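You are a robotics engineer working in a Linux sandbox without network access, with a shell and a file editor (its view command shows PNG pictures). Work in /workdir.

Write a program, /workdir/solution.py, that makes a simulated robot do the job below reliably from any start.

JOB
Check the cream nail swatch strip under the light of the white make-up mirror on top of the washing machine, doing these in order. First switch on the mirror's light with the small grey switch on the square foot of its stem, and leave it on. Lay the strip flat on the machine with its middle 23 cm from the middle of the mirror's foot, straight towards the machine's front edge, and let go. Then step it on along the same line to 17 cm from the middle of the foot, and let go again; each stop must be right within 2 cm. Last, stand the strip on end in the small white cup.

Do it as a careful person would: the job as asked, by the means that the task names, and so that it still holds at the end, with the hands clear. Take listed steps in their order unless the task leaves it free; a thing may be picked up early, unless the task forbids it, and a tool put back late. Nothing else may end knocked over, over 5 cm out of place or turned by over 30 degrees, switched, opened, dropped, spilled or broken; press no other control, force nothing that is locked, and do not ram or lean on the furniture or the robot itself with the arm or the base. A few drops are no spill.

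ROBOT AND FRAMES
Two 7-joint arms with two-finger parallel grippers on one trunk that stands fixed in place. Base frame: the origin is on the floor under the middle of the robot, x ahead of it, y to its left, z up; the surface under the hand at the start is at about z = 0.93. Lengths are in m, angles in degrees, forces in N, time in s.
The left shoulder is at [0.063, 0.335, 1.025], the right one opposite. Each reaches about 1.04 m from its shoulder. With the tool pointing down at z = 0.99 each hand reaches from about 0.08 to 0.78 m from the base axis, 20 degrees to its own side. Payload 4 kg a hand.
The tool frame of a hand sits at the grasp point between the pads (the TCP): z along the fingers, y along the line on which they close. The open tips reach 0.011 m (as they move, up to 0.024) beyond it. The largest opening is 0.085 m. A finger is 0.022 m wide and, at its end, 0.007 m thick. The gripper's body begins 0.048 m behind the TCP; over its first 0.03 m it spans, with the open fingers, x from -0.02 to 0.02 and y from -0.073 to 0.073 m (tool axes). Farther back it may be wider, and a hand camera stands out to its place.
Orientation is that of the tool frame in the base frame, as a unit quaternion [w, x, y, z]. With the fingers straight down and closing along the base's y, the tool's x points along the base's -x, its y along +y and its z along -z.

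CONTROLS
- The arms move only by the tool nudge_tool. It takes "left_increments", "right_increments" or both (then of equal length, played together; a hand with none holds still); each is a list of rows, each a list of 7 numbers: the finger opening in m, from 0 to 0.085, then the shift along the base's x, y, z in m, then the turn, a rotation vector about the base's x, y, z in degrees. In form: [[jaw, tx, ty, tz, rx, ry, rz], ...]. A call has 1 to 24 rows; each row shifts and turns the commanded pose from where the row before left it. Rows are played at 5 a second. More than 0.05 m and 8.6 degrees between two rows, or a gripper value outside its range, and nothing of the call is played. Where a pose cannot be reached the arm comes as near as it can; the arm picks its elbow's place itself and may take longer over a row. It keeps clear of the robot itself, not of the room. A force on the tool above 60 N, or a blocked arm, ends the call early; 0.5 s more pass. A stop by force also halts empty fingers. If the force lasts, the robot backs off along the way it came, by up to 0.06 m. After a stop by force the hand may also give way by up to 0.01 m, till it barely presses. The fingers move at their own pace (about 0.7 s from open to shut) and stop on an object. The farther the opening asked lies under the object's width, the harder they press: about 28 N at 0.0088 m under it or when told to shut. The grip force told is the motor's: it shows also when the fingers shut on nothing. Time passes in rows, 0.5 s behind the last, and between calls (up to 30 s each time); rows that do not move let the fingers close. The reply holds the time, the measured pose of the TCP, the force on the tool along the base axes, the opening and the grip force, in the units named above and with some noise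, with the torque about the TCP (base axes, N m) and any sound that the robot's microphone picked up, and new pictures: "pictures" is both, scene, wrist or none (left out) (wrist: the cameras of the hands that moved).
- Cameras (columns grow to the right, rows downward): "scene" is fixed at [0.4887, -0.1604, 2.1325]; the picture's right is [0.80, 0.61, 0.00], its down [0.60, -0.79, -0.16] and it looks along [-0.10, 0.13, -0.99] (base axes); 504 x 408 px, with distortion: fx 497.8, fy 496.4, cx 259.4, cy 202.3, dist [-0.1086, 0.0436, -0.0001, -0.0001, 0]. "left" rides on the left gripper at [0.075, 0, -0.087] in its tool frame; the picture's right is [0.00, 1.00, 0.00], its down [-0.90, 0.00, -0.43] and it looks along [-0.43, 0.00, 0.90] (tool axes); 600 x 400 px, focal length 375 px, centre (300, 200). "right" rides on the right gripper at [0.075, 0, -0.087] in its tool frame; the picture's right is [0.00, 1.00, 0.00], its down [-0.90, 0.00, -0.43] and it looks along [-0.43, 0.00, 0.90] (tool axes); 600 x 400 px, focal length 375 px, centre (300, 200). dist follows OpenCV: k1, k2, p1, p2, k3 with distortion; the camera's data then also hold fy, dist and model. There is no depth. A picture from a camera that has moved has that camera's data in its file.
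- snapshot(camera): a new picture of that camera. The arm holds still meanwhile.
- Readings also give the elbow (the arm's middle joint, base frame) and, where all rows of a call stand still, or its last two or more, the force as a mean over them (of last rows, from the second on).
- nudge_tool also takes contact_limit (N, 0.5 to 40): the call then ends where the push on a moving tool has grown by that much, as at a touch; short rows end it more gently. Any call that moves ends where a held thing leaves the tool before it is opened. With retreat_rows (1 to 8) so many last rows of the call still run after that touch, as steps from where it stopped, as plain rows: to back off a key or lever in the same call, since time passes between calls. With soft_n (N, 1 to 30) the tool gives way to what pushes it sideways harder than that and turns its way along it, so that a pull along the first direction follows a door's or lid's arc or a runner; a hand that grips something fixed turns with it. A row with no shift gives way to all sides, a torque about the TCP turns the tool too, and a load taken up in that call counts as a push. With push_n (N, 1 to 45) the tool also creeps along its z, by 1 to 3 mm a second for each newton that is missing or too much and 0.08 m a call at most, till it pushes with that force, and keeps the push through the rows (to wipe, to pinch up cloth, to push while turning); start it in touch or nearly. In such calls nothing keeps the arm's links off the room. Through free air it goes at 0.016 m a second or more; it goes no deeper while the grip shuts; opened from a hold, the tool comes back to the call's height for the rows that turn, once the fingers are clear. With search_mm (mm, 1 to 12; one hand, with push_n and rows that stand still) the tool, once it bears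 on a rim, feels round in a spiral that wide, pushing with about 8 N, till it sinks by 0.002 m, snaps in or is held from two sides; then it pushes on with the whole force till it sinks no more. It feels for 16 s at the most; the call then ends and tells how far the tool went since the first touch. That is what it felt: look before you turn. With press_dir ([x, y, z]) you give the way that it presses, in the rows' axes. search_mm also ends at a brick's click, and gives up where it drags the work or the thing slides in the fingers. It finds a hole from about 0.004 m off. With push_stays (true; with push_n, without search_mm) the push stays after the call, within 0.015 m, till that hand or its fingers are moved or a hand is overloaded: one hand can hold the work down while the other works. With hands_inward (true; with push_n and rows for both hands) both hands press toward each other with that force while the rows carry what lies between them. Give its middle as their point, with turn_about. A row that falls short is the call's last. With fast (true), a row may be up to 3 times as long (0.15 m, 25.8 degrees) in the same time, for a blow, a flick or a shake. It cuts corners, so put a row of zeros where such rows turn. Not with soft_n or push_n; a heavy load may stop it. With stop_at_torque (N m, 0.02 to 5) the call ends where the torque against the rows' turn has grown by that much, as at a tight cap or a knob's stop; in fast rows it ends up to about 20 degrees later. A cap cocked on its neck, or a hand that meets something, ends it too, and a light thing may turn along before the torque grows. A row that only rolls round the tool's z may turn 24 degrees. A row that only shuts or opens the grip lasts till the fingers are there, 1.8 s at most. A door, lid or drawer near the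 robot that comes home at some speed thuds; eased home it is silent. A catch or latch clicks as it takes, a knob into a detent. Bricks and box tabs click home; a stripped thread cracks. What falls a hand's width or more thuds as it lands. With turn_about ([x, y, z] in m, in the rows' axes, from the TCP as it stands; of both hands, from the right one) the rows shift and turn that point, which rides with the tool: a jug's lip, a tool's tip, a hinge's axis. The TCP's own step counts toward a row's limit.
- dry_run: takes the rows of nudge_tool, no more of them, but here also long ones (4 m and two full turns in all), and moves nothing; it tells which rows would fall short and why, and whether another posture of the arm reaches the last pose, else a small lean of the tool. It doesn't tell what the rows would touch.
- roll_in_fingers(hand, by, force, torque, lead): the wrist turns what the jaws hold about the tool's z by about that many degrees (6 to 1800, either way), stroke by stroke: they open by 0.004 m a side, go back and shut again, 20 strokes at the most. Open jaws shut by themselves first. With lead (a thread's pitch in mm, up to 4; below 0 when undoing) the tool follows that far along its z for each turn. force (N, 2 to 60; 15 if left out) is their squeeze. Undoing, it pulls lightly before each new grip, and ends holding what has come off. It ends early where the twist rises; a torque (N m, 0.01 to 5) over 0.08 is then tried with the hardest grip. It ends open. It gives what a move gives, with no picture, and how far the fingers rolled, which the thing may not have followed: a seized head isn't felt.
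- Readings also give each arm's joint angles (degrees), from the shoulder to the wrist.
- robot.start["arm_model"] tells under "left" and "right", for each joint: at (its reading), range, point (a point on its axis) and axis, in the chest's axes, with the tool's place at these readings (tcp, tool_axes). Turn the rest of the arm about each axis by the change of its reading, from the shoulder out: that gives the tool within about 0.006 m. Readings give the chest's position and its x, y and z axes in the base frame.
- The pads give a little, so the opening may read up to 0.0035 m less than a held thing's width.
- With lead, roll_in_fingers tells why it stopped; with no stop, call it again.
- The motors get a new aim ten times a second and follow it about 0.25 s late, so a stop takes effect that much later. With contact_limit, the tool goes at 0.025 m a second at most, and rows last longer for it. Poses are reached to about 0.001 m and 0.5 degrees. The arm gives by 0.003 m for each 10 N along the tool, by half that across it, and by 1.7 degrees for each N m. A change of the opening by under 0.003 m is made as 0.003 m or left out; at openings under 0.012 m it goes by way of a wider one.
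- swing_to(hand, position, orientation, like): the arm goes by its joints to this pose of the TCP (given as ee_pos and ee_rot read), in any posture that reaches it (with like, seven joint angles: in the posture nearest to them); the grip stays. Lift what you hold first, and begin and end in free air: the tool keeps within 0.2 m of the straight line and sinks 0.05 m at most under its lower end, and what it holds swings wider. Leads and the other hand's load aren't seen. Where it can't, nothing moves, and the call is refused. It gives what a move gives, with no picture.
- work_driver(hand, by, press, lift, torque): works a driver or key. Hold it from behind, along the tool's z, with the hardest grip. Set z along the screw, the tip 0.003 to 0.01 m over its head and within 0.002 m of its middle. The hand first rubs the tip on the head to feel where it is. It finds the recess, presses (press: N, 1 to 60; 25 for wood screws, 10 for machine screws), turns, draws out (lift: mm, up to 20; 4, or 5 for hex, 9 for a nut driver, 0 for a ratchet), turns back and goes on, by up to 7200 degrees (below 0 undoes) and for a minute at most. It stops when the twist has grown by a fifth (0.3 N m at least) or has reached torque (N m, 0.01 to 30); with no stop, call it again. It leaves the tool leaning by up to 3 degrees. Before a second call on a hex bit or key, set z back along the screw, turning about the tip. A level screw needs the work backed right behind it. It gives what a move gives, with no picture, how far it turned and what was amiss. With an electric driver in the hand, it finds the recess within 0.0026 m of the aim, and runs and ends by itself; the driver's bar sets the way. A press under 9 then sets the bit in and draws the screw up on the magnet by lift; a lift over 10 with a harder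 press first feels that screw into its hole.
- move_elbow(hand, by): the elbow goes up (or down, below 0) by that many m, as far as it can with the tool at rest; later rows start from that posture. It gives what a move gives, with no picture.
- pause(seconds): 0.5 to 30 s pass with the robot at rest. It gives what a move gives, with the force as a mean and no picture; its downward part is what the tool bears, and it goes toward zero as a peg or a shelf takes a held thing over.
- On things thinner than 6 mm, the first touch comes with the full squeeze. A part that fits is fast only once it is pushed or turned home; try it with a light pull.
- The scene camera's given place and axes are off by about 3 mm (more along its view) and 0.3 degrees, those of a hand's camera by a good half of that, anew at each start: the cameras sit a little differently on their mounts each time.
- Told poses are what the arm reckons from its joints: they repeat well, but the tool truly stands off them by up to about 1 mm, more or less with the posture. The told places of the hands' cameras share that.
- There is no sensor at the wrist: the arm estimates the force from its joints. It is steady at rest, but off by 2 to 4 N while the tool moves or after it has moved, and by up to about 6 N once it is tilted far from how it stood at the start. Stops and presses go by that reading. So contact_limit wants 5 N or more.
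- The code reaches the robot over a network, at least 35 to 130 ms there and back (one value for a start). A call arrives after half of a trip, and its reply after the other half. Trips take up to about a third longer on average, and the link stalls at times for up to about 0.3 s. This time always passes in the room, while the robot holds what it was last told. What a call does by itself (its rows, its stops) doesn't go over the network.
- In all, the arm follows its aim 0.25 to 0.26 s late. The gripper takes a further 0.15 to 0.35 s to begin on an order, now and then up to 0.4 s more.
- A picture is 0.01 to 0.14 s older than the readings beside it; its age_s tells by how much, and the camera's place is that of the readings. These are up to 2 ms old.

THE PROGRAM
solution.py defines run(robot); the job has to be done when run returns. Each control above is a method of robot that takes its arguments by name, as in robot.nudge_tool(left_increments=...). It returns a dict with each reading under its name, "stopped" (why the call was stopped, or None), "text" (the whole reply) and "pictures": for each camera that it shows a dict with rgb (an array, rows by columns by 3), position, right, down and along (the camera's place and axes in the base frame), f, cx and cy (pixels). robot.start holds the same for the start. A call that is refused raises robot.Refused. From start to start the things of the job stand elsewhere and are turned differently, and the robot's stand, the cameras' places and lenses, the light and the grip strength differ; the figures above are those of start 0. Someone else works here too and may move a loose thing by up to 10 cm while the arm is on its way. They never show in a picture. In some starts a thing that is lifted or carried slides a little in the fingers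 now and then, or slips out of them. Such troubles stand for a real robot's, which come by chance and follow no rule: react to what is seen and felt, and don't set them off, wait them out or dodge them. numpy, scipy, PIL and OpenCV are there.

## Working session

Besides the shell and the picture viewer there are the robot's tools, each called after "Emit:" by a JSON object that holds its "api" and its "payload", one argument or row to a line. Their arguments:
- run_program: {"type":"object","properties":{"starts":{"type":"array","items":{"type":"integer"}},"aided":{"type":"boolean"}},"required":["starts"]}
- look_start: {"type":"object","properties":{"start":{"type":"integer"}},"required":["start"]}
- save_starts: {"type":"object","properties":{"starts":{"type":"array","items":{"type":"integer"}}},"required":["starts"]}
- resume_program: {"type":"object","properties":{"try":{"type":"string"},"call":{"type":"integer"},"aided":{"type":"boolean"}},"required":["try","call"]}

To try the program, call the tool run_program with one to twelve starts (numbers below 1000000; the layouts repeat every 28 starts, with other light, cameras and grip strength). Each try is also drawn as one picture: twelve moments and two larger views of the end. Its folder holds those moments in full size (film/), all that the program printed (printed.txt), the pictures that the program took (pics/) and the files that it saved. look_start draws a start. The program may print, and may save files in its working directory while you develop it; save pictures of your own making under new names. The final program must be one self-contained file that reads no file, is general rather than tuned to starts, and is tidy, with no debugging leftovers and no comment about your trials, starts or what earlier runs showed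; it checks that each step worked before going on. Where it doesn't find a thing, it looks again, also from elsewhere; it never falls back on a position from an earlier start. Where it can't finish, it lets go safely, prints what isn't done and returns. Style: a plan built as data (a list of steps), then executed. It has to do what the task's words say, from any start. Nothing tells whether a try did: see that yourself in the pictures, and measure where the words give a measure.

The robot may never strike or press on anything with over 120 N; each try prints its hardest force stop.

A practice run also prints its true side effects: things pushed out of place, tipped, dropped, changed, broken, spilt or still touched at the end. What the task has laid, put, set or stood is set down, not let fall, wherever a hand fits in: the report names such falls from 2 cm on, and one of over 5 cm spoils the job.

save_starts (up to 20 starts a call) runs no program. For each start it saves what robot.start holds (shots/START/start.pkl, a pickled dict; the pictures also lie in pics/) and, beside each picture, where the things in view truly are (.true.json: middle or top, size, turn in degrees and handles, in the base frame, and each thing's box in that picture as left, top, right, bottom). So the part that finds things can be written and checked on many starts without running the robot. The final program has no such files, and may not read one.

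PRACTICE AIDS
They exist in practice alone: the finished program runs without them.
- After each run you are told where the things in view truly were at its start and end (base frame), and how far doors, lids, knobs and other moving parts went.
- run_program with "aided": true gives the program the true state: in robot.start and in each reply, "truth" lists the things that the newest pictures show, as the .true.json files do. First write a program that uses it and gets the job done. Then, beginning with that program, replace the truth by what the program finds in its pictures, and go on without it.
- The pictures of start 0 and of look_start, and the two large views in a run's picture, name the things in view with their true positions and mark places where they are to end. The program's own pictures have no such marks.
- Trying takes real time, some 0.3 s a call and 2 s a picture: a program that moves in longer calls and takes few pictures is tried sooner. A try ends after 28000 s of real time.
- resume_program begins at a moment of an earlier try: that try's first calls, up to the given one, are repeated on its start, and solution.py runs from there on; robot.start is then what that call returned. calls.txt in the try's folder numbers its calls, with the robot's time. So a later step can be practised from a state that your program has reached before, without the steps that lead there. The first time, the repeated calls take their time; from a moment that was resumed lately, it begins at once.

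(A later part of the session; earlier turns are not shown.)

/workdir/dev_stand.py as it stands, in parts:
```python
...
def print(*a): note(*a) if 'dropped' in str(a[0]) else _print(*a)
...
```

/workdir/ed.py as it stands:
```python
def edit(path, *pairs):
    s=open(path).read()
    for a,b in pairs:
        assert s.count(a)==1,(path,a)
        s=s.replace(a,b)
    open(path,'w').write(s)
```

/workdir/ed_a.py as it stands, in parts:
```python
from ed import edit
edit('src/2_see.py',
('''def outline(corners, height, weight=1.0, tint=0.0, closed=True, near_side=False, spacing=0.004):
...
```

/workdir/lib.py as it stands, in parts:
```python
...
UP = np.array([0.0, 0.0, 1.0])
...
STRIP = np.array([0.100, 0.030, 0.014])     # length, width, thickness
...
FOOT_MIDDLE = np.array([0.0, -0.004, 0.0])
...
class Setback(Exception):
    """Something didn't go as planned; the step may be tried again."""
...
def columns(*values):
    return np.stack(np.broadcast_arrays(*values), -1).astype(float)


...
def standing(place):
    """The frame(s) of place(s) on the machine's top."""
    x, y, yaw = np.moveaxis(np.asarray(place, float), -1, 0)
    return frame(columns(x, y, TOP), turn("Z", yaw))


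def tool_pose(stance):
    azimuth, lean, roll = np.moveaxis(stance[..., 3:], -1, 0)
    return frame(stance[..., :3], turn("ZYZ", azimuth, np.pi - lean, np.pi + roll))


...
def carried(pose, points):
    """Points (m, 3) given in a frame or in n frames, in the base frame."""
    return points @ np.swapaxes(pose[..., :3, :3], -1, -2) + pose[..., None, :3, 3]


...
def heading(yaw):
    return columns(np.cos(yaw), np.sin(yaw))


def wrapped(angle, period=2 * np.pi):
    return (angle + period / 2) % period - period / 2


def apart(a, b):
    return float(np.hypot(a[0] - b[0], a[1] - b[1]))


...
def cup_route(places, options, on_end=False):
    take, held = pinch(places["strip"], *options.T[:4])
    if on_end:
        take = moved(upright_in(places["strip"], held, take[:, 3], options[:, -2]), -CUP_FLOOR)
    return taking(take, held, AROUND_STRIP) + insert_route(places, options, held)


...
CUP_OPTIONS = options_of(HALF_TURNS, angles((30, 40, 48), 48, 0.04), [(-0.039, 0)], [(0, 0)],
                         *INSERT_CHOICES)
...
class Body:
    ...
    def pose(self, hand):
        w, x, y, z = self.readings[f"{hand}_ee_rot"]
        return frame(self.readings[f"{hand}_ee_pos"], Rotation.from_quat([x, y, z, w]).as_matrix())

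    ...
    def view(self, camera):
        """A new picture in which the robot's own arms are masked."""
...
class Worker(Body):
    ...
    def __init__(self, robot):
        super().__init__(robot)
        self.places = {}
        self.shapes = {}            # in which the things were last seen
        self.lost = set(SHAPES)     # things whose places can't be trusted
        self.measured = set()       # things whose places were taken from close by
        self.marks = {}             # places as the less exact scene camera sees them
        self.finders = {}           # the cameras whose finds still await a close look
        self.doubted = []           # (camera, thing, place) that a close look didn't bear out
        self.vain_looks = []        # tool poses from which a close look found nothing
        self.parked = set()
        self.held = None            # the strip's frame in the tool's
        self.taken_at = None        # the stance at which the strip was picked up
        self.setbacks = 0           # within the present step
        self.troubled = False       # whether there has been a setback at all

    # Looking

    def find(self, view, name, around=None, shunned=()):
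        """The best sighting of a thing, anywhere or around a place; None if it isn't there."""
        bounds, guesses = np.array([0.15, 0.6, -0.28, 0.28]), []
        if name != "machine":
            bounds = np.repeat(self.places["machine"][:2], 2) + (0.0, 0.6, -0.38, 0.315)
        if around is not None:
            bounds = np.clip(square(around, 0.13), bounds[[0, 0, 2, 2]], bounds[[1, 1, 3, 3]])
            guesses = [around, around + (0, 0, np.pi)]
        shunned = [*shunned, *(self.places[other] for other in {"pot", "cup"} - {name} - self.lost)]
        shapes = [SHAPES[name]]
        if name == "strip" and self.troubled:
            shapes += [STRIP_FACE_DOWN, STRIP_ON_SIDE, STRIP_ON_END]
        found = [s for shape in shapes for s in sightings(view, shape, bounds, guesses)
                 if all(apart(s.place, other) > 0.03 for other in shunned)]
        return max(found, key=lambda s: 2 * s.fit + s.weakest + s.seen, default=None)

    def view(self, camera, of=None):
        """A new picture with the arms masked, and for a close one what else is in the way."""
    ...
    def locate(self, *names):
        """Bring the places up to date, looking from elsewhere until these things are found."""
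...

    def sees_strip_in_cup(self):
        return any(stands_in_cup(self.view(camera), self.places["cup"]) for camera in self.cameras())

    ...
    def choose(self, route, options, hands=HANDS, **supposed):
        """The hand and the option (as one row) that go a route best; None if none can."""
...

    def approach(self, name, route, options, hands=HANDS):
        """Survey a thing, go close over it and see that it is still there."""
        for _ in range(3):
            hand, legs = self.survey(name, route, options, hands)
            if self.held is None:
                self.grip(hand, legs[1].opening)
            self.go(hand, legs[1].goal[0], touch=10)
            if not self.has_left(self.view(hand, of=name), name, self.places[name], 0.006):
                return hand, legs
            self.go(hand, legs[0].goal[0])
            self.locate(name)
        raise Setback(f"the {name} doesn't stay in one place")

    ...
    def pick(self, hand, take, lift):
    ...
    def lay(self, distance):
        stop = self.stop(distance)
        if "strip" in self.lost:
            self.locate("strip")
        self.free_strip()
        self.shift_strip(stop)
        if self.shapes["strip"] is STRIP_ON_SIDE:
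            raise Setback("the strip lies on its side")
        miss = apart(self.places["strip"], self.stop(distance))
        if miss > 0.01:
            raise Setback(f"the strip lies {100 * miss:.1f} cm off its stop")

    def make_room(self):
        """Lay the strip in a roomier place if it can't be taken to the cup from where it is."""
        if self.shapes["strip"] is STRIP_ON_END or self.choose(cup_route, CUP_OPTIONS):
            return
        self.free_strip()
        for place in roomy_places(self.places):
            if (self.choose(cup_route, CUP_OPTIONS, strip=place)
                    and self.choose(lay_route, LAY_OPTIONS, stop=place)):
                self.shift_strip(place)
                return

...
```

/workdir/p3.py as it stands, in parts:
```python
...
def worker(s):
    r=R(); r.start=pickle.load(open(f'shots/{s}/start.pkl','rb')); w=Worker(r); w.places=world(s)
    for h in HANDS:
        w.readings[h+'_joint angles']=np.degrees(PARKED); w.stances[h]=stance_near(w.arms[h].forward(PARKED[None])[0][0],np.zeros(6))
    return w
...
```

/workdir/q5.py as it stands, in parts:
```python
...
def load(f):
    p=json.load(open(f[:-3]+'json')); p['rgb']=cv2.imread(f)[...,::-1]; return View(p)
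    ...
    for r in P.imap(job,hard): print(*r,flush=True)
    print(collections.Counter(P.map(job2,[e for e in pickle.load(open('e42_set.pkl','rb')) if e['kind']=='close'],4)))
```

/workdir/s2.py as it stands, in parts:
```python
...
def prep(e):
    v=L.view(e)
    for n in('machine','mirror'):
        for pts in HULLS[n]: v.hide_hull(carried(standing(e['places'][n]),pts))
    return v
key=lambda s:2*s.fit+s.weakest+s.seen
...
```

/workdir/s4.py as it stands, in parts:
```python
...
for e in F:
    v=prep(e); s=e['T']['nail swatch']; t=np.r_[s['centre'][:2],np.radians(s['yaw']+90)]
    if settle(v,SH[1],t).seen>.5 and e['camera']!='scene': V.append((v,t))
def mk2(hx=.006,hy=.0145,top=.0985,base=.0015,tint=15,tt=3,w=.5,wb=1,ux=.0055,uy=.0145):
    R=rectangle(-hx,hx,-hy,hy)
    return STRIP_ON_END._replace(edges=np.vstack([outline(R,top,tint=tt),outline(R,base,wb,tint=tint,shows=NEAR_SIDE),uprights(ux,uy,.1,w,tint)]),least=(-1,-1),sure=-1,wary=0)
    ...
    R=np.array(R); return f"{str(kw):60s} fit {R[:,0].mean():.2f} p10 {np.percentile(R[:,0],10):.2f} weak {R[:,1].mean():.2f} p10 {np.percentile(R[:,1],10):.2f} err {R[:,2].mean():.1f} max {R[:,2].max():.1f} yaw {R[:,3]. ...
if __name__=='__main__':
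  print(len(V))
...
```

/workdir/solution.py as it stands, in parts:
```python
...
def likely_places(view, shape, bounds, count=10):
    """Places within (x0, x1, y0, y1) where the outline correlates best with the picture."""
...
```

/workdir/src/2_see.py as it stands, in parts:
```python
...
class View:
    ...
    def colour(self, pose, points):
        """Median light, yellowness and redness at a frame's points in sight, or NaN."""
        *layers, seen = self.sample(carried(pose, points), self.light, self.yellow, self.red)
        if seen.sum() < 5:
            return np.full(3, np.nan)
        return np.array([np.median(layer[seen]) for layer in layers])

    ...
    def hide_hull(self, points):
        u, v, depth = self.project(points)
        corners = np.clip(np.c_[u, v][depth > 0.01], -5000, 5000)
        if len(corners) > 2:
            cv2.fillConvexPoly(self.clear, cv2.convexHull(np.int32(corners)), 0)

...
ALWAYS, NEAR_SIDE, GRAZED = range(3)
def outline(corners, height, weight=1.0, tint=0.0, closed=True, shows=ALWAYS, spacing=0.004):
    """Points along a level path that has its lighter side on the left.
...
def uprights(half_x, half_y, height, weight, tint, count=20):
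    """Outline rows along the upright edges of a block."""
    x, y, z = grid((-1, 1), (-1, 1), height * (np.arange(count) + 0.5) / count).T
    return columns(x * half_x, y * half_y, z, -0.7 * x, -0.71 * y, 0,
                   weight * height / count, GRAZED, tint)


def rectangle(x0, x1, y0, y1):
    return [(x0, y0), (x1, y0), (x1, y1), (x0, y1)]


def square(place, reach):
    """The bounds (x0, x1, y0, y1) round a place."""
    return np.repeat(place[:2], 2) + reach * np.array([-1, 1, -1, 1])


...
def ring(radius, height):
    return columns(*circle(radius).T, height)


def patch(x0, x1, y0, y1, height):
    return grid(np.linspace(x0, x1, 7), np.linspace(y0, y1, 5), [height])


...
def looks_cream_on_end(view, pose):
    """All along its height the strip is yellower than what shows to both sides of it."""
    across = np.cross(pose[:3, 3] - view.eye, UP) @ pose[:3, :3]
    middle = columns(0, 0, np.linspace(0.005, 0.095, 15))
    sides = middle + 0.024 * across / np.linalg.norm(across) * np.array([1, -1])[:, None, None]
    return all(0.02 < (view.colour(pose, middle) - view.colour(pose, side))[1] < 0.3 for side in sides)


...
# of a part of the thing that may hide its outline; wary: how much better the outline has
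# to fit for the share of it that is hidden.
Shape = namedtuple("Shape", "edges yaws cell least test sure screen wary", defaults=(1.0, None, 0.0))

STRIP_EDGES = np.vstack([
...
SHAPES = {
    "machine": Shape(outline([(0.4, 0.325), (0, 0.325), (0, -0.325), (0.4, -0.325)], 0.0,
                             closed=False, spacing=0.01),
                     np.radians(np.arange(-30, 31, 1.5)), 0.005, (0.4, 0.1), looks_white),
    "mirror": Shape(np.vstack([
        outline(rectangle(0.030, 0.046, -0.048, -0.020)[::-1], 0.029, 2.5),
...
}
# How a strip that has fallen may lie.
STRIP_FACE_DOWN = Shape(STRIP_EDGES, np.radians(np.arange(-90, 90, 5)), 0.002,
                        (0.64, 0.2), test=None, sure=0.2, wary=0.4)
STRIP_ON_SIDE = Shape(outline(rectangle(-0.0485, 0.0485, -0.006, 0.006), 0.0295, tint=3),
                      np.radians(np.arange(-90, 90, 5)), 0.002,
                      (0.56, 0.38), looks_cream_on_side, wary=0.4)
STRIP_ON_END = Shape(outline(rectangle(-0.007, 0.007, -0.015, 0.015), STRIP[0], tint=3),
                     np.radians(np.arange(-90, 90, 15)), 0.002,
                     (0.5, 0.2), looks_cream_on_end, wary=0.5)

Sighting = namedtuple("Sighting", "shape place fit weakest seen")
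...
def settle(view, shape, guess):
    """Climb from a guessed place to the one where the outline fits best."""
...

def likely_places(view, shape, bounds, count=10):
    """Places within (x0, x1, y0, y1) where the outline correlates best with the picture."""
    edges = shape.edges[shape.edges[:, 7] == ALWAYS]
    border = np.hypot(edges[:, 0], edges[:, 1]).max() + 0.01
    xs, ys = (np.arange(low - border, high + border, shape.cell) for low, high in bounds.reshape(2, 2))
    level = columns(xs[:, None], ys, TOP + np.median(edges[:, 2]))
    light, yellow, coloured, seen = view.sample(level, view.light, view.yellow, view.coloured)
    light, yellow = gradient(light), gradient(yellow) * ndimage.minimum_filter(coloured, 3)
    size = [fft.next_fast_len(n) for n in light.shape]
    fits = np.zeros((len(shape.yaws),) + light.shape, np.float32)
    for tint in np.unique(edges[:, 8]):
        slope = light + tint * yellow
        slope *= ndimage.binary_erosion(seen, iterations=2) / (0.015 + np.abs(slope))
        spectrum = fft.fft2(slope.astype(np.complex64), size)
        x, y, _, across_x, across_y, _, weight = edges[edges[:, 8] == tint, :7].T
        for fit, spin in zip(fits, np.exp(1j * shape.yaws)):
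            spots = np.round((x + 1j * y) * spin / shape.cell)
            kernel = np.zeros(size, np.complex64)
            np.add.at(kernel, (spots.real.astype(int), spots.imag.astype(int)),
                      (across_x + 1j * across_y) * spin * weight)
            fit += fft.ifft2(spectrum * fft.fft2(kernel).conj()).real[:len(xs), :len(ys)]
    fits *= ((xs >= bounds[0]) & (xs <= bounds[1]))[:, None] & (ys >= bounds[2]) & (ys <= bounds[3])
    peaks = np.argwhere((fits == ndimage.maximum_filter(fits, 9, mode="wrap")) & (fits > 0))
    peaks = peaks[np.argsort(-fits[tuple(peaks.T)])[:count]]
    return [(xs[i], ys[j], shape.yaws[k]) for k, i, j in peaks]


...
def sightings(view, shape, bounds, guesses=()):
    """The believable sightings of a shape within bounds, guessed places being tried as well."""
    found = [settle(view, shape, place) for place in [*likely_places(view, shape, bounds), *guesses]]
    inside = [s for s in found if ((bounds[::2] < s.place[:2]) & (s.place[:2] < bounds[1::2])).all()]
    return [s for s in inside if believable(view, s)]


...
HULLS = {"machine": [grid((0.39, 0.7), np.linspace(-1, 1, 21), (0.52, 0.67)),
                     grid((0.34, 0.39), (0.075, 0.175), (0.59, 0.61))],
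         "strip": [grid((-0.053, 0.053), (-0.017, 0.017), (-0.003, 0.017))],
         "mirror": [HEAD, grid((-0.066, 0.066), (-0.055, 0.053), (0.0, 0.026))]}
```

View /workdir/m1.png

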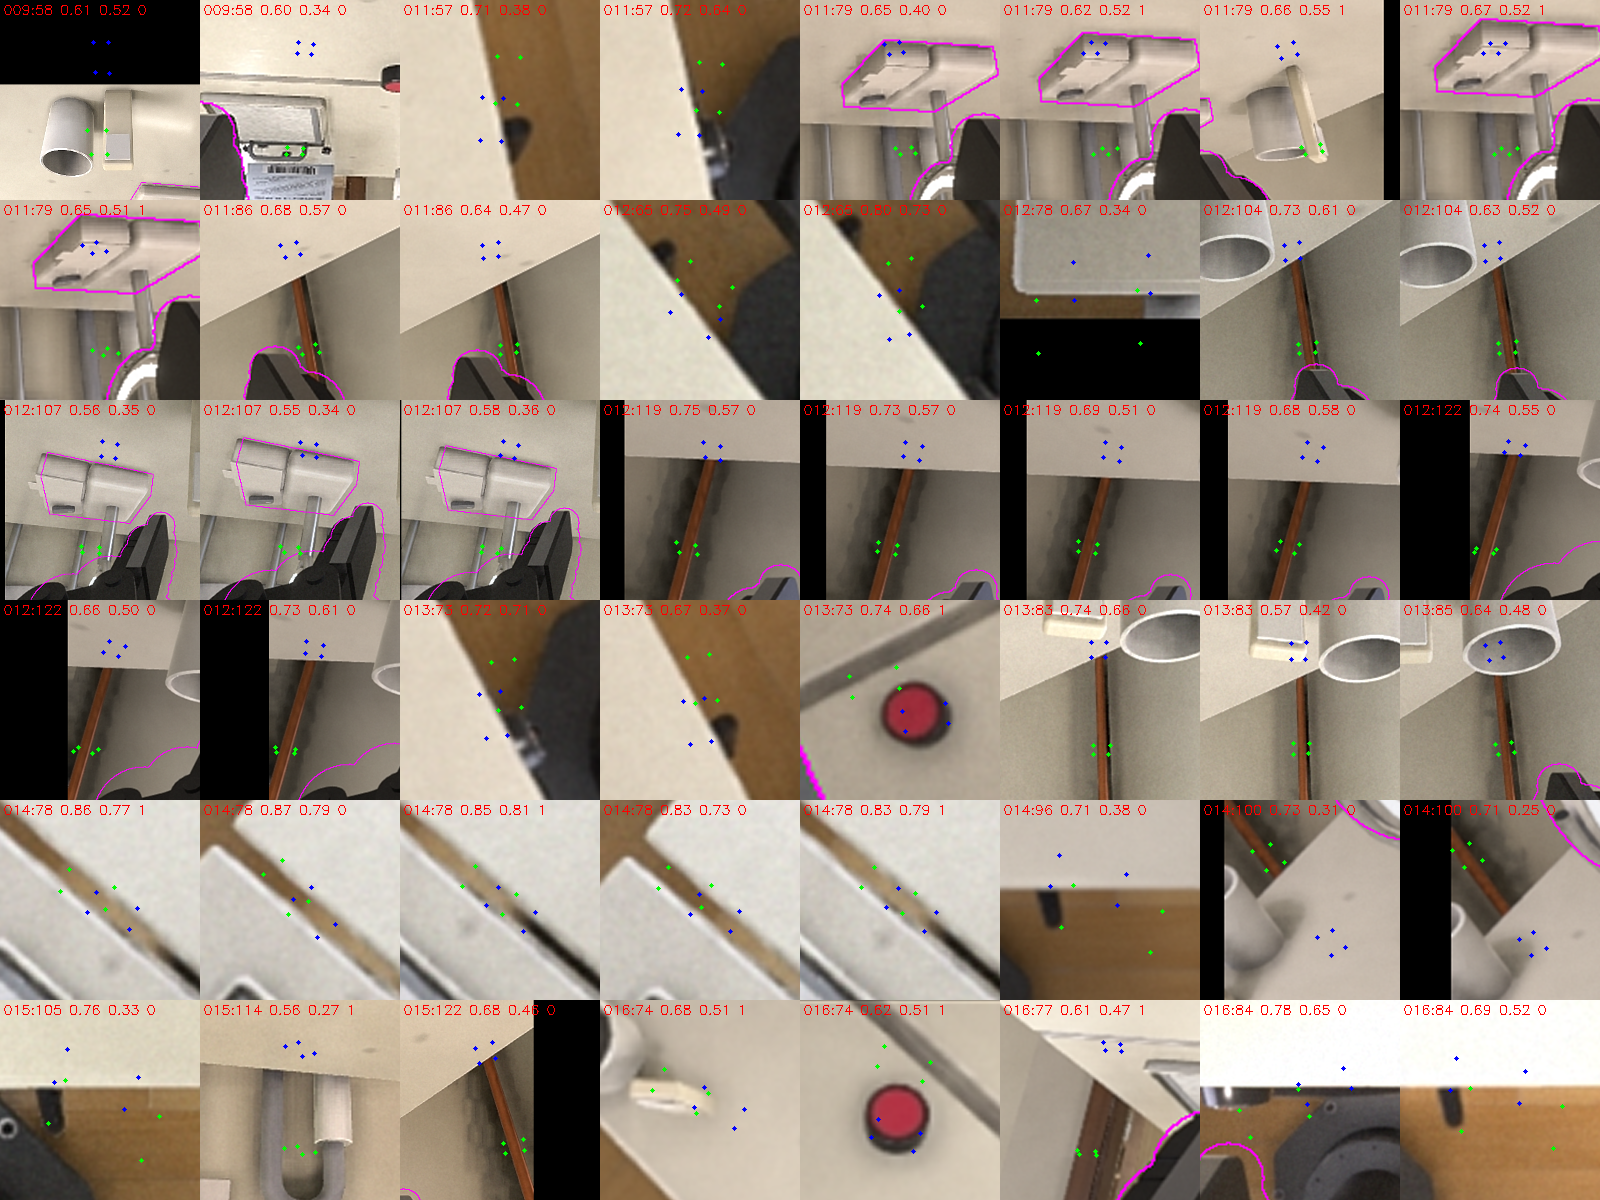

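```bash
cd /workdir && export OMP_NUM_THREADS=1 && cat > s6.py <<'E'
from s4 import *
SHP=mk2(hx=.0055,hy=.014,top=.098,base=.0015,tint=15,tt=6,w=.35,wb=1,ux=.0045,uy=.014)
def feats(v,r):
    p=standing(r.place); around=v.colour(p,ring(.03,0))
    end=v.colour(p,patch(-.003,.003,-.01,.01,.099))-around
    low=v.colour(p,columns(0,0,np.linspace(.005,.055,11)))-around
    return np.r_[r.fit,r.weakest,r.seen,end,low,around]
def job(e):
    v=prep(e); s=e['T']['nail swatch']; t=np.r_[s['centre'][:2],np.radians(s['yaw']+90)]
    b=np.repeat(e['places']['machine'][:2],2)+(0,.6,-.38,.315); out=[]
    rng=np.random.default_rng(0); r=max((settle(v,SHP,t+rng.normal(0,(.003,.003,.1))) for _ in range(3)),key=key)
    if r.seen>.5: out.append((1,e['id'][5:]+e['camera'][0],apart(r.place,t),feats(v,r)))
    for r in sightings(v,SHP,b):
        if r.fit>.45 and r.weakest>.1 and apart(r.place,t)>.012 and all(apart(r.place,e['truth'][o])>.03 for o in('cup','pot') if o in e['truth']): out.append((0,e['id'][5:]+e['camera'][0],apart(r.place,t),feats(v,r)))
    return out
if __name__=='__main__':
  with mp.Pool(2) as P: R=sum(P.map(job,F),[])
  np.set_printoptions(precision=2,suppress=True,linewidth=200,floatmode='fixed',sign=' ')
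  for k in(1,0):
    for r in R:
        if r[0]==k and (k or (r[3][3]>-.3 and -.1<r[3][4]<.3 and 0<r[3][7]<.3)): print(k,f"{r[1]:9s} {1000*r[2]:4.0f}",r[3])
E
python s6.py
```

```text
1 009:55s      6 [ 0.83  0.80  1.00  0.18  0.05  0.01 -0.19  0.08  0.02  5.14  0.13  0.04]
1 009:58l      3 [ 0.67  0.33  1.00  0.23  0.03  0.00 -0.03 -0.00  0.00  5.21  0.15  0.06]
1 010:57s      3 [ 0.82  0.77  1.00  0.08  0.03  0.00  0.02  0.05  0.01  5.28  0.12  0.07]
1 011:57s      4 [ 0.84  0.80  1.00  0.05  0.04  0.01  0.08  0.04  0.01  5.29  0.14  0.07]
1 011:60l      2 [ 0.57  0.27  0.56   nan   nan   nan -0.01  0.01  0.00  5.21  0.15  0.08]
1 011:79l      7 [ 0.78  0.74  1.00  0.06  0.04  0.01 -0.14  0.08  0.02  5.29  0.15  0.08]
1 011:86r      6 [ 0.68  0.64  1.00 -0.03  0.04  0.01 -0.16  0.08  0.02  5.31  0.15  0.07]
1 012:65s      6 [ 0.80  0.75  1.00  0.08  0.03  0.01  0.08  0.03  0.01  5.33  0.11  0.04]
1 012:72r      1 [ 0.82  0.69  1.00  0.11  0.04  0.00 -0.05  0.06  0.02  5.27  0.12  0.07]
1 012:76l      5 [ 0.62  0.39  1.00  0.04  0.05  0.02 -0.03 -0.01 -0.00  5.26  0.11  0.05]
1 012:78l      4 [ 0.72  0.49  1.00  0.13  0.05  0.01 -0.01 -0.00 -0.00  5.15  0.11  0.05]
1 012:80l      3 [ 0.57  0.42  1.00  0.08  0.05  0.01  0.03  0.02 -0.00  5.21  0.11  0.05]
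1 012:104l     6 [ 0.73  0.54  0.94  0.29  0.02 -0.00 -0.13  0.05  0.01  5.03  0.13  0.05]
1 012:107l     4 [ 0.74  0.58  1.00  0.39 -0.01  0.01 -0.04  0.04  0.02  4.87  0.16  0.05]
1 012:119r     1 [ 0.78  0.66  1.00  0.27  0.03  0.00 -0.19  0.09  0.02  5.08  0.13  0.07]
1 012:122r     0 [ 0.72  0.52  1.00  0.11  0.04  0.01 -0.19  0.09  0.02  5.07  0.13  0.07]
1 013:73s      5 [ 0.76  0.56  1.00 -0.02  0.04  0.01 -0.25  0.08  0.02  5.31  0.12  0.06]
1 013:83l      1 [ 0.70  0.45  1.00  0.27 -0.00 -0.03 -0.07  0.05  0.01  5.23  0.14  0.07]
1 013:85l      2 [ 0.70  0.51  1.00  0.19  0.02 -0.00 -0.14  0.07  0.02  5.19  0.13  0.06]
1 013:88l      1 [ 0.67  0.41  1.00  0.43 -0.01  0.00 -0.03  0.05  0.02  4.98  0.17  0.06]
1 014:78s      4 [ 0.79  0.70  1.00  0.09  0.03  0.00 -0.40  0.11  0.03  5.27  0.06  0.03]
1 014:81l      4 [ 0.59  0.33  1.00  0.12  0.03  0.00 -0.00  0.00  0.01  5.09  0.12  0.06]
1 014:104l     3 [ 0.65  0.37  1.00 -0.02  0.07  0.02  0.08 -0.04 -0.01  4.98  0.15  0.06]
1 014:106l     3 [ 0.60  0.26  1.00  0.10  0.05  0.02  0.13 -0.01  0.00  5.12  0.13  0.06]
1 014:108l     3 [ 0.68  0.53  1.00  0.10  0.05  0.01  0.10 -0.00  0.00  5.13  0.13  0.06]
1 015:102s     8 [ 0.78  0.63  1.00  0.08  0.04  0.01  0.10  0.03 -0.00  5.33  0.16  0.08]
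1 015:109r     4 [ 0.75  0.50  1.00  0.07  0.02  0.00  0.02  0.05  0.02  5.27  0.14  0.05]
1 015:114l     2 [ 0.76  0.62  1.00  0.26  0.02  0.01  0.01  0.03  0.02  5.11  0.23  0.10]
1 015:117l     1 [ 0.78  0.69  1.00  0.06  0.02  0.01  0.03  0.02  0.02  5.05  0.24  0.10]
1 015:122l     3 [ 0.74  0.59  1.00  0.25  0.00  0.01  0.01  0.02  0.02  5.06  0.24  0.10]
1 016:74s      6 [ 0.83  0.80  1.00 -0.00  0.05  0.02  0.11  0.04  0.01  5.28  0.13  0.06]
1 016:88r      9 [ 0.84  0.79  1.00 -0.03  0.05  0.01 -0.09  0.09  0.05  5.50  0.13  0.03]
1 016:93l      4 [ 0.59  0.50  1.00  0.13  0.02  0.01  0.06 -0.02  0.00  5.07  0.16  0.06]
1 016:112l     3 [ 0.78  0.66  1.00  0.07  0.04  0.01 -0.00  0.02  0.01  5.37  0.12  0.06]
0 009:58l    427 [ 0.54  0.14  1.00 -0.18 -0.02 -0.01 -0.04  0.00  0.00  5.44  0.12  0.05]
0 010:57s     38 [ 0.72  0.51  1.00 -0.05  0.05  0.01 -0.05  0.00  0.01  5.31  0.12  0.07]
0 011:67l    533 [ 0.47  0.29  1.00 -0.17 -0.04 -0.02 -0.24  0.00 -0.00  5.10  0.16  0.08]
0 011:79l    101 [ 0.67  0.54  1.00 -0.12  0.08  0.02 -0.09  0.01  0.01  5.32  0.14  0.08]
0 011:79l     59 [ 0.71  0.51  1.00 -0.10  0.08  0.02 -0.19  0.09  0.02  5.31  0.15  0.08]
0 011:79l     37 [ 0.74  0.64  1.00 -0.11  0.07  0.02 -0.21  0.09  0.02  5.30  0.15  0.08]
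0 011:79l    157 [ 0.55  0.20  1.00 -0.12  0.08  0.02  0.01  0.01  0.00  5.32  0.14  0.08]
0 011:86r     74 [ 0.66  0.51  1.00 -0.10  0.08  0.02 -0.19  0.08  0.02  5.33  0.14  0.07]
0 011:86r     32 [ 0.73  0.61  1.00 -0.09  0.07  0.02 -0.18  0.08  0.02  5.33  0.15  0.07]
0 012:72r     17 [ 0.63  0.34  1.00 -0.22  0.07  0.02 -0.28  0.09  0.02  5.28  0.12  0.07]
0 012:78l     38 [ 0.46  0.39  1.00 -0.26  0.06  0.01  0.01  0.01  0.00  5.14  0.10  0.04]
0 014:104l    17 [ 0.64  0.43  1.00 -0.01  0.06  0.02 -0.12  0.06  0.02  5.04  0.14  0.06]
0 015:109r    21 [ 0.48  0.24  1.00  0.02  0.06  0.02 -0.09  0.06  0.02  5.32  0.14  0.05]
0 015:109r    99 [ 0.46  0.29  1.00 -0.12  0.07  0.03 -0.00  0.00 -0.00  5.33  0.13  0.05]
0 016:74s     20 [ 0.71  0.51  1.00  0.07  0.05  0.01 -0.04  0.04  0.01  5.30  0.12  0.06]
0 016:86r    668 [ 0.59  0.47  1.00 -0.08  0.04  0.07 -0.01  0.01  0.00  5.51  0.13  0.02]
0 016:86r    707 [ 0.49  0.21  0.85  0.06 -0.07 -0.05 -0.10  0.02  0.01  5.45  0.16  0.08]
0 016:88r     92 [ 0.62  0.23  1.00 -0.06  0.12  0.04 -0.01  0.02 -0.00  5.54  0.07  0.00]
0 016:88r    563 [ 0.55  0.37  1.00 -0.03  0.09  0.01  0.00  0.00 -0.00  5.55  0.04  0.00]
0 016:88r     34 [ 0.73  0.61  1.00 -0.09  0.11  0.07 -0.13  0.13  0.10  5.53  0.09  0.00]
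0 016:93l    279 [ 0.54  0.26  1.00 -0.07  0.02  0.00 -0.02  0.00  0.00  5.32  0.12  0.04]
0 016:110l    58 [ 0.49  0.28  1.00 -0.01  0.04  0.02 -0.01  0.00  0.00  5.47  0.11  0.06]
0 016:112l    26 [ 0.69  0.52  1.00 -0.01  0.05  0.02 -0.11  0.07  0.02  5.39  0.11  0.06]
0 016:112l    41 [ 0.59  0.38  1.00 -0.02  0.06  0.02 -0.13  0.05  0.02  5.41  0.11  0.06]
0 016:112l    66 [ 0.46  0.30  1.00 -0.01  0.06  0.02 -0.01  0.00  0.00  5.41  0.11  0.06]
```

```bash
cd /workdir && export OMP_NUM_THREADS=1 && cat > ed_b.py <<'E'
from ed import edit
edit('src/2_see.py',
('''    """All along its height the strip is yellower than what shows to both sides of it."""
    across = np.cross(pose[:3, 3] - view.eye, UP) @ pose[:3, :3]
    middle = columns(0, 0, np.linspace(0.005, 0.095, 15))
    sides = middle + 0.024 * across / np.linalg.norm(across) * np.array([1, -1])[:, None, None]
    return all(0.02 < (view.colour(pose, middle) - view.colour(pose, side))[1] < 0.3 for side in sides)
''','''    """The strip's upper end is as light as the top at least, and no part is much yellower."""
    around = view.colour(pose, ring(0.03, 0))
    end = view.colour(pose, patch(-0.003, 0.003, -0.01, 0.01, STRIP[0])) - around
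    stem = view.colour(pose, columns(0, 0, np.linspace(0.005, 0.055, 11))) - around
    return end[0] > -0.05 and -0.03 < end[1] < 0.08 and -0.05 < stem[1] < 0.14
'''),
('''STRIP_ON_END = Shape(outline(rectangle(-0.007, 0.007, -0.015, 0.015), STRIP[0], tint=3),
                     np.radians(np.arange(-90, 90, 15)), 0.002,
                     (0.5, 0.2), looks_cream_on_end, wary=0.5)
''','''STRIP_ON_END = Shape(np.vstack([
    outline(rectangle(-0.0055, 0.0055, -0.014, 0.014), 0.098, tint=6),
    outline(rectangle(-0.0055, 0.0055, -0.014, 0.014), 0.0015, tint=15, shows=NEAR_SIDE),
    uprights(0.0045, 0.014, STRIP[0], 0.35, tint=15),
]), np.radians(np.arange(-90, 90, 15)), 0.002, (0.55, 0.25), looks_cream_on_end, wary=0.3)
'''),('# How a strip that has fallen may lie.','# How a strip that has fallen may come to rest.'))
E
python ed_b.py && cat src/*.py > lib.py && cat > s7.py <<'E'
import L,cv2,numpy as np,pickle,multiprocessing as mp,collections,sys
from lib import *
from s2 import F,prep,key
LY=(SHAPES['strip'],STRIP_FACE_DOWN,STRIP_ON_SIDE)
def job(e):
    v=prep(e); s=e['T']['nail swatch']; t=np.r_[s['centre'][:2],np.radians(s['yaw']+90)]
    b=np.repeat(e['places']['machine'][:2],2)+(0,.6,-.38,.315); close='inspect' in e['stack'] or ('approach' in e['stack'] and e['camera']!='scene' and 'locate' not in e['stack']); gs=()
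    if close: g=t+np.r_[np.random.default_rng(e['n']).normal(0,.004,2),.15]; b=np.clip(square(g,.13),b[[0,0,2,2]],b[[1,1,3,3]]); gs=[g,g+(0,0,np.pi)]
    r=max((r for sh in (*LY,STRIP_ON_END) for r in sightings(v,sh,b,gs) if all(apart(r.place,e['truth'][o])>.03 for o in('cup','pot') if o in e['truth'])),key=key,default=None)
    return f"{e['id'][5:]+e['camera'][0]:9s}{'C' if close else ' '} vis {settle(v,STRIP_ON_END,t).seen:.1f} "+('-' if r is None else f"{'END' if r.shape is STRIP_ON_END else 'lying'} {r.fit:.2f} {r.weakest:.2f} {1000*apart(r.place,t):.0f}mm {np.degrees(wrapped(r.place[2]-t[2],np.pi)):.0f}")
def job2(e):
    v=L.view(e); s=e['T'].get('nail swatch'); g=e['pl']['strip']
    for n in('machine','mirror'):
        for pts in HULLS[n]: v.hide_hull(carried(standing(e['pl'][n]),pts))
    b=np.repeat(e['pl']['machine'][:2],2)+(0,.6,-.38,.315); gs=()
    if e['kind']=='close': b=np.clip(square(g,.13),b[[0,0,2,2]],b[[1,1,3,3]]); gs=(g,g+(0,0,np.pi))
    best=lambda shs:max((r for sh in shs for r in sightings(v,sh,b,gs) if all(apart(r.place,e['truth'][o])>.03 for o in('cup','pot') if o in e['truth'])),key=key,default=None)
    en=best([STRIP_ON_END])
    if en is None: return (e['kind'],'clean'),None
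    ly=best(LY)
    return (e['kind'],'nolying' if ly is None else 'wins' if key(en)>key(ly) else 'loses'),(e['id'],en.place,round(en.fit,2),round(en.weakest,2),s and round(apart(en.place,s['centre']),3))
if __name__=='__main__':
  with mp.Pool(2) as P:
    for r in P.imap(job,F):
        if 'vis 0.0 -' not in r: print(r)
    S=pickle.load(open('e42_set.pkl','rb')); R=P.map(job2,S,4); print(collections.Counter(r[0] for r in R))
    for r in R:
        if r[1] and r[0][1]!='loses': print(r)
E
time python s7.py | cut -c1-250
```

```text
009:55s    vis 1.0 END 0.83 0.80 6mm -2
009:58l  C vis 1.0 END 0.67 0.32 3mm 5
010:57s    vis 1.0 END 0.82 0.76 3mm 14
011:57s    vis 1.0 END 0.84 0.80 4mm -3
011:60l  C vis 0.6 -
011:79l  C vis 1.0 END 0.78 0.73 7mm -3
011:86r  C vis 1.0 END 0.73 0.61 33mm -19
012:65s    vis 1.0 END 0.80 0.75 6mm -5
012:68r    vis 0.3 -
012:70r    vis 0.2 -
012:72r    vis 1.0 END 0.82 0.69 1mm -3
012:76l    vis 1.0 END 0.62 0.38 5mm 9
012:78l    vis 1.0 END 0.71 0.47 4mm 2
012:80l    vis 1.0 END 0.60 0.35 4mm 2
012:104l C vis 0.9 END 0.73 0.53 6mm -15
012:107l C vis 1.0 END 0.74 0.58 4mm -9
012:119r C vis 1.0 END 0.78 0.66 1mm -2
012:122r C vis 1.0 END 0.68 0.46 1mm 13
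013:73s    vis 1.0 END 0.76 0.55 5mm -2
013:83l  C vis 1.0 END 0.70 0.45 1mm -3
013:85l  C vis 1.0 END 0.68 0.49 2mm -9
013:88l  C vis 1.0 END 0.67 0.43 1mm -2
014:78s    vis 1.0 -
014:81l  C vis 1.0 END 0.59 0.33 4mm -1
014:100r   vis 0.2 -
014:104l   vis 1.0 END 0.64 0.43 17mm -37
014:106l   vis 1.0 END 0.60 0.25 3mm -0
014:108l   vis 1.0 END 0.68 0.52 3mm 1
015:102s   vis 1.0 END 0.78 0.61 8mm -17
015:107r   vis 0.4 -
015:109r   vis 1.0 END 0.57 0.27 7mm -46
015:114l C vis 1.0 END 0.76 0.62 2mm -6
015:117l C vis 1.0 END 0.78 0.69 1mm 0
015:122l C vis 1.0 END 0.73 0.51 2mm -4
016:74s    vis 1.0 END 0.83 0.79 6mm 4
016:77l  C vis 0.5 -
016:88r    vis 1.0 END 0.85 0.83 8mm 17
016:93l  C vis 1.0 END 0.59 0.51 4mm 3
016:110l   vis 0.5 -
016:112l   vis 1.0 END 0.78 0.66 3mm 9multiprocessing.pool.RemoteTraceback: 
"""
Traceback (most recent call last):
  File "/workdir/s7.py", line 12, in job2
    v=L.view(e); s=e['T'].get('nail swatch'); g=e['pl']['strip']
                                                ~~~~~~~^^^^^^^^^
KeyError: 'strip'
"""

The above exception was the direct cause of the following exception:

Traceback (most recent call last):
  File "/workdir/s7.py", line 26, in <module>
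    S=pickle.load(open('e42_set.pkl','rb')); R=P.map(job2,S,4); print(collections.Counter(r[0] for r in R))
                                               ~~~~~^^^^^^^^^^
KeyError: 'strip'

real	2m24.529s
user	4m33.979s
sys	0m4.129s
```

```bash
cd /workdir && export OMP_NUM_THREADS=1 && md5sum solution.py final_v5.py && sed -i "s/g=e\['pl'\]\['strip'\]/g=e['pl'].get('strip')/" s7.py && cat > s8.py <<'E'
from s7 import *
for e in F:
    i=e['id'][5:]+e['camera'][0]
    if e['camera']!='scene' and i not in('011:86r','014:104l'): continue
    v=prep(e); s=e['T']['nail swatch']; t=np.r_[s['centre'][:2],np.radians(s['yaw']+90)]
    b=np.repeat(e['places']['machine'][:2],2)+(0,.6,-.38,.315)
    c=likely_places(v,STRIP_ON_END,b,60); d=[apart(p,t) for p in c]
    print(i,t.round(3),'rank',[k for k,x in enumerate(d) if x<.012][:3],[np.round(p[:2],2).tolist() for p in c[:10]] if min(d[:10])>.012 else '')
E
python s8.py; cat > s9.py <<'E'
from s7 import *
if __name__=='__main__':
  with mp.Pool(2) as P:
    S=pickle.load(open('e42_set.pkl','rb')); print(len(S),collections.Counter(e['kind'] for e in S),flush=True); R=P.map(job2,S,4); print(collections.Counter(r[0] for r in R))
    for r in R:
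        if r[1] and r[0][1]!='loses': print(r)
E
time timeout 540 python s9.py | cut -c1-250
```

```text
017989f2777224e55b386b964ce48b22  solution.py
017989f2777224e55b386b964ce48b22  final_v5.py
009:55s [ 0.586  0.141 -1.379] rank [2] 
010:57s [ 0.715  0.125 -0.785] rank [3] 
011:57s [ 0.582  0.148 -0.663] rank [0] 
011:86r [ 0.582  0.148 -0.663] rank [] [[0.39, 0.13], [0.49, 0.23], [0.51, 0.26], [0.53, 0.28], [0.45, 0.2], [0.47, 0.22], [0.42, 0.16], [0.53, 0.11], [0.55, 0.13], [0.67, 0.05]]
012:65s [0.44  0.09  0.454] rank [2] 
013:73s [0.442 0.133 0.593] rank [4] 
014:78s [ 0.501  0.239 -0.559] rank [25] [[0.43, -0.36], [0.47, -0.36], [0.42, -0.36], [0.37, 0.05], [0.51, -0.36], [0.37, 0.03], [0.5, -0.36], [0.36, 0.23], [0.39, 0.29], [0.35, -0.23]]
014:104l [ 0.501  0.239 -0.559] rank [0] 
015:102s [0.639 0.114 3.438] rank [4] 
016:74s [ 0.718  0.252 -0.838] rank [0] 
670 Counter({'close': 354, 'scene': 239, 'lookout': 77})
Counter({('close', 'clean'): 341, ('scene', 'clean'): 197, ('lookout', 'clean'): 73, ('scene', 'loses'): 29, ('close', 'loses'): 13, ('scene', 'nolying'): 7, ('scene', 'wins'): 6, ('lookout', 'loses'): 2, ('lookout', 'wins'): 1, ('lookout', 'nolying'
(('scene', 'nolying'), ('8/13:31', array([ 0.35206045, -0.39353955,  0.16428571]), np.float64(0.59), np.float64(0.28), 0.342))
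(('scene', 'wins'), ('9/31:57', array([ 0.73751045, -0.08143955,  0.72825531]), np.float64(0.73), np.float64(0.62), 0.014))
(('scene', 'wins'), ('9/35:71', array([0.71046045, 0.05211045, 0.90682673]), np.float64(0.69), np.float64(0.59), 0.022))
(('scene', 'nolying'), ('9/39:31', array([ 0.34926045, -0.35473955,  0.72359878]), np.float64(0.73), np.float64(0.55), 0.104))
(('lookout', 'wins'), ('11/73:33', array([ 0.29426045, -0.25673955,  0.03571429]), np.float64(0.66), np.float64(0.27), 0.054))
(('scene', 'nolying'), ('12/60:31', array([ 0.64661045, -0.03448955,  0.85682673]), np.float64(0.73), np.float64(0.39), 0.015))
(('scene', 'nolying'), ('12/60:48', array([ 0.71551045, -0.03598955, -0.96365347]), np.float64(0.69), np.float64(0.49), 0.02))
(('scene', 'nolying'), ('14/133:53', array([0.29701045, 0.13426045, 0.        ]), np.float64(0.72), np.float64(0.57), 0.195))
(('scene', 'nolying'), ('14/133:94', array([0.29701045, 0.13756045, 0.        ]), np.float64(0.73), np.float64(0.64), 0.039))
(('scene', 'wins'), ('15/1:116', array([ 0.45801045,  0.09851045, -1.5922249 ]), np.float64(0.8), np.float64(0.77), 0.018))
(('scene', 'wins'), ('15/10:50', array([ 0.71271045, -0.07178955,  0.60714286]), np.float64(0.7), np.float64(0.52), 0.024))
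(('lookout', 'nolying'), ('15/3:121', array([ 0.40201045, -0.38803955, -0.14285714]), np.float64(0.55), np.float64(0.25), 0.547))
(('scene', 'wins'), ('16/12:197', array([ 0.43001045,  0.00581045, -0.4260851 ]), np.float64(0.76), np.float64(0.72), 0.024))
(('scene', 'nolying'), ('17/21:176', array([0.31231045, 0.12271045, 0.73788449]), np.float64(0.69), np.float64(0.29), None))
(('scene', 'wins'), ('17/26:52', array([ 0.68101045,  0.04346045, -0.89254102]), np.float64(0.7), np.float64(0.59), 0.013))
real	1m43.111s
user	3m18.095s
sys	0m3.338s
```

```bash
cd /workdir && export OMP_NUM_THREADS=1 && cat > ed_c.py <<'E'
from ed import edit
edit('src/2_see.py',
('''# to fit for the share of it that is hidden.
Shape = namedtuple("Shape", "edges yaws cell least test sure screen wary", defaults=(1.0, None, 0.0))
''','''# to fit for the share of it that is hidden; tries: how many likely places are followed up.
Shape = namedtuple("Shape", "edges yaws cell least test sure screen wary tries",
                   defaults=(1.0, None, 0.0, 10))
'''),
('(0.55, 0.25), looks_cream_on_end, wary=0.3)','(0.55, 0.25), looks_cream_on_end, wary=0.3, tries=40)'),
('def likely_places(view, shape, bounds, count=10):','def likely_places(view, shape, bounds):'),
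('[:count]]\n    return [(xs[i]','[:shape.tries]]\n    return [(xs[i]'))
edit('src/5_job.py',
('''        self.troubled = False       # whether there has been a setback at all
''','''        self.troubled = False       # whether there has been a setback at all
        self.upended = False        # whether the strip has been turned upright
'''),
('''            shapes += [STRIP_FACE_DOWN, STRIP_ON_SIDE, STRIP_ON_END]
        found = [s for shape in shapes for s in sightings(view, shape, bounds, guesses)
                 if all(apart(s.place, other) > 0.03 for other in shunned)]
        return max(found, key=lambda s: 2 * s.fit + s.weakest + s.seen, default=None)
''','''            shapes += [STRIP_FACE_DOWN, STRIP_ON_SIDE] + [STRIP_ON_END] * self.upended
        found = [s for shape in shapes for s in sightings(view, shape, bounds, guesses)
                 if all(apart(s.place, other) > 0.03 for other in shunned)]
        # Part of a lying strip can pass for one that stands on end, so that comes last.
        return max(found, default=None,
                   key=lambda s: (s.shape is not STRIP_ON_END, 2 * s.fit + s.weakest + s.seen))
'''),
('''    def sees_strip_in_cup(self):''','''    def strip_on_end(self):
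        return self.shapes.get("strip") is STRIP_ON_END

    def sees_strip_in_cup(self):'''),
('''if self.shapes["strip"] is STRIP_ON_END or self.choose''','''if self.strip_on_end() or self.choose'''),
('''        if "strip" in self.lost:
            try:
                self.locate("strip")
            except Setback:
                if self.sees_strip_in_cup():
                    return
                raise
        self.make_room()
        hand, (_, _, take, lift, *_) = self.approach(
            "strip", lambda *plan: cup_route(*plan, self.shapes["strip"] is STRIP_ON_END), CUP_OPTIONS)
        self.pick(hand, take, lift)
''','''        if "strip" in self.lost:
            with contextlib.suppress(Setback):
                self.locate("strip")
        if ("strip" in self.lost or self.strip_on_end()) and self.sees_strip_in_cup():
            return
        if "strip" in self.lost:
            raise Setback("not found: strip")
        self.make_room()
        hand, (_, _, take, lift, *_) = self.approach(
            "strip", lambda places, options: cup_route(places, options, self.strip_on_end()), CUP_OPTIONS)
        self.pick(hand, take, lift)
        self.upended = True
'''))
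E
python ed_c.py && cat src/*.py > lib.py && awk 'length>106' lib.py; sed -n 1,60p p9.py
```

```text
from p3 import *
import os
def footprint(name,p):
    if name=='strip': return carried(standing(p),grid(np.linspace(-.05,.05,11),np.linspace(-.015,.015,4),[.007]))
    return carried(standing(p),np.vstack([ring({'cup':.03,'pot':.022}[name],.007),[[0,0,.007]]]))
def free(P,name,p):
    pts=footprint(name,p)[None]
    x,y=p[:2]-P['machine'][:2]
    if x<0.01 or x>.58 or abs(y)>.29: return False
    for n,s in solids_at(P):
        if n not in('machine',name) and gaps(s,pts,0)[0]<0.004: return False
    if name!='strip' and np.linalg.norm(footprint('strip',P['strip'])[:,:2]-p[:2],axis=1).min()<.034: return False
    return True
def shove(P,name,rng):
    for _ in range(200):
        p=P[name]+np.r_[rng.uniform(.03,.1)*heading(rng.uniform(0,7)),0]
        if free(P,name,p): P[name]=p; return
def freed(w,log):
    for _ in range(3):
        if w.choose(roomy_pick_route,PICK_OPTIONS) or not w.choose(drag_route,DRAG_OPTIONS): return
        w.places['strip']=w.places['strip']+way_out(w.places); log.append('drag')
def job(a):
    s,seed=a; rng=np.random.default_rng([s,seed]); w=worker(s); P=w.places; log=[]; t=time.time()
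    for n,e in(('mirror',.0015),('strip',.0015),('cup',.003),('pot',.003),('machine',.003)):
        if n in P: P[n]=P[n]+np.r_[rng.normal(0,e,2),rng.normal(0,.005)]
    what=['none','strip0','strip1','strip2','cup'][seed%5]
    bad=None
    if not w.choose(press_route,PRESS_OPTIONS): bad='press'
    for i,d in enumerate((.23,.17)):
        if bad: break
        if what==f'strip{i}': shove(P,'strip',rng)
        stop=np.r_[carried(standing(P['mirror']),FOOT_MIDDLE[None])[0,:2]-d*heading(P['machine'][2]),P['machine'][2]]
        freed(w,log); P['stop']=stop
        if not w.choose(lay_route,LAY_OPTIONS): bad=f'lay{d}'
        else: P['strip']=stop+np.r_[rng.normal(0,.002,2),0]
    if not bad:
        if what=='strip2': shove(P,'strip',rng)
        if what=='cup': shove(P,'cup',rng)
        if not w.choose(cup_route,CUP_OPTIONS):
            freed(w,log); log.append('room')
            if not any(w.choose(cup_route,CUP_OPTIONS,strip=p) and w.choose(lay_route,LAY_OPTIONS,stop=p) for p in roomy_places(P)): bad='cup'
    return s,seed,what,bad,log,dict(P),time.time()-t
if __name__=='__main__':
    seeds=range(int(sys.argv[1]),int(sys.argv[2])); out=[]
    with Pool(2) as p:
        for r in p.imap(job,[(s,k) for k in seeds for s in range(28)]):
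            out.append(r)
            if r[3] or r[4]: print(*r[:5],{k:v[:2].round(3).tolist() for k,v in r[5].items() if k in('mirror','strip','cup','pot')} if r[3] else '',flush=True)
    pickle.dump(out,open(f'p9_{sys.argv[1]}.pkl','wb')); print(len(out),'cases',sum(bool(r[3]) for r in out),'bad',np.mean([r[6] for r in out]))
```

```bash
cd /workdir && export OMP_NUM_THREADS=1 && sed -n 1,30p p3.py && cat > s10.py <<'E'
from p9 import *
def job(s):
    rng=np.random.default_rng(s); w=worker(s); P=w.places
    P['strip']=np.r_[carried(standing(P['mirror']),FOOT_MIDDLE[None])[0,:2]-.17*heading(P['machine'][2]),P['machine'][2]]
    c=w.choose(cup_route,CUP_OPTIONS)
    if c is None: return s,'room'
    legs=cup_route(P,c[1]); out=[]
    for share in (0,0,.5):
        st=legs[4].goal[0]*(1-share)+legs[5].goal[0]*share
        at=carried(tool_pose(st)@legs[4].held[0],STRIP[None]*[0,0,.5])[0]
        p=np.r_[at[:2]+rng.normal(0,.004,2),st[3]+rng.normal(0,.25)]
        x,y=p[:2]-P['machine'][:2]
        if apart(p,P['cup'])<.048 or abs(y)>.32 or x<.005: out.append('x'); continue
        r=w.choose(lambda a,b:cup_route(a,b,True),CUP_OPTIONS,strip=p)
        out.append(('ok' if r else 'NONE',p.round(2).tolist(),round(apart(p,P['cup']),3)) if not r else 'ok')
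    return s,P['cup'][:2].round(2).tolist(),out
if __name__=='__main__':
    with Pool(2) as p:
        for r in p.imap(job,range(28)): print(*r,flush=True)
E
time python s10.py
```

```text
import sys,pickle,time,json
from lib import *
from multiprocessing import Pool
np.set_printoptions(precision=2,suppress=True,linewidth=200)
def world(s):
    T={}
    for c in ['scene','left','right']:
        for t in json.load(open(f'shots/{s}/pics/000_{c}.true.json'))['things']: T[t['name']]=t
    P=dict(machine=np.r_[np.array(T['washer top']['top'][:2])-[.323,0],0],mirror=np.r_[np.array(T['mirror light switch']['pivot'][:2])-[.037,-.033],0])
    for k,n in (('strip','nail swatch'),('cup','rinsing cup'),('pot','gel polish pot')):
        if n in T: P[k]=np.r_[T[n]['centre'][:2],0]
    return P
class R: pass
def worker(s):
    r=R(); r.start=pickle.load(open(f'shots/{s}/start.pkl','rb')); w=Worker(r); w.places=world(s)
    for h in HANDS:
        w.readings[h+'_joint angles']=np.degrees(PARKED); w.stances[h]=stance_near(w.arms[h].forward(PARKED[None])[0][0],np.zeros(6))
    return w
def cost(w,route,opts,**k):
    c=w.choose(route,opts,**k)
    if c is None: return None
    return f"{c[0][0]} {w.costs(c[0],route({**w.places,**k},c[1]),np.zeros(1))[0]:.2f} {c[1][0]}"
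def job(s):
    w=worker(s); m=w.places['mirror']; t=time.time(); line=f'{s:2d}'
    for n,route,o,k in(('press',press_route,PRESS_OPTIONS,{}),('lay',lay_route,LAY_OPTIONS,dict(stop=m-[.23,0,0])),('step',lay_route,LAY_OPTIONS,dict(strip=m-[.23,0,0],stop=m-[.17,0,0])),('cup',cup_route,CUP_OPTIONS,dict(strip=m-[.17,0,0]))):
        line+=f' | {n} {cost(w,route,o,**k)}'
    return line+f' {time.time()-t:.0f}s'
if __name__=='__main__':
    with Pool(2) as p:
        for l in p.imap(job,[int(x) for x in sys.argv[1:]] or range(28)): print(' '.join(l.split()),flush=True)
0 [0.51, 0.13] ['ok', 'ok', 'x']
1 [0.46, 0.17] ['ok', 'ok', 'x']
2 [0.34, 0.08] ['ok', 'ok', 'x']
3 [0.45, 0.22] ['ok', 'ok', 'x']
4 [0.83, 0.17] ['ok', 'ok', 'x']
5 [0.41, -0.06] ['ok', 'ok', 'x']
6 [0.45, 0.14] ['ok', 'ok', 'x']
7 [0.49, 0.31] ['ok', 'ok', 'x']
8 [0.58, 0.1] ['ok', 'ok', 'x']
9 [0.53, 0.1] ['ok', 'ok', 'x']
10 [0.78, 0.15] ['ok', 'ok', 'x']
11 [0.65, 0.17] ['ok', 'ok', 'x']
12 [0.46, 0.16] ['ok', 'ok', 'x']
13 [0.44, 0.21] ['ok', 'ok', 'x']
14 [0.56, 0.26] ['ok', 'ok', 'x']
15 [0.65, 0.18] ['ok', 'ok', 'x']
16 [0.79, 0.27] ['ok', 'ok', 'x']
17 [0.36, 0.08] ['ok', 'ok', 'x']
18 [0.38, -0.02] ['ok', 'ok', 'x']
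19 [0.5, 0.14] ['ok', 'ok', 'x']
20 [0.49, 0.11] ['ok', 'ok', 'x']
21 room
22 [0.61, 0.23] ['ok', 'ok', 'x']
23 [0.46, 0.1] ['ok', 'ok', 'x']
24 [0.37, 0.22] ['ok', 'ok', 'x']
25 [0.66, 0.16] ['ok', 'ok', 'x']
26 [0.54, 0.31] ['ok', 'ok', 'x']
27 [0.48, 0.12] ['ok', 'ok', 'x']
real	2m8.084s
user	4m8.629s
sys	0m0.662s
```

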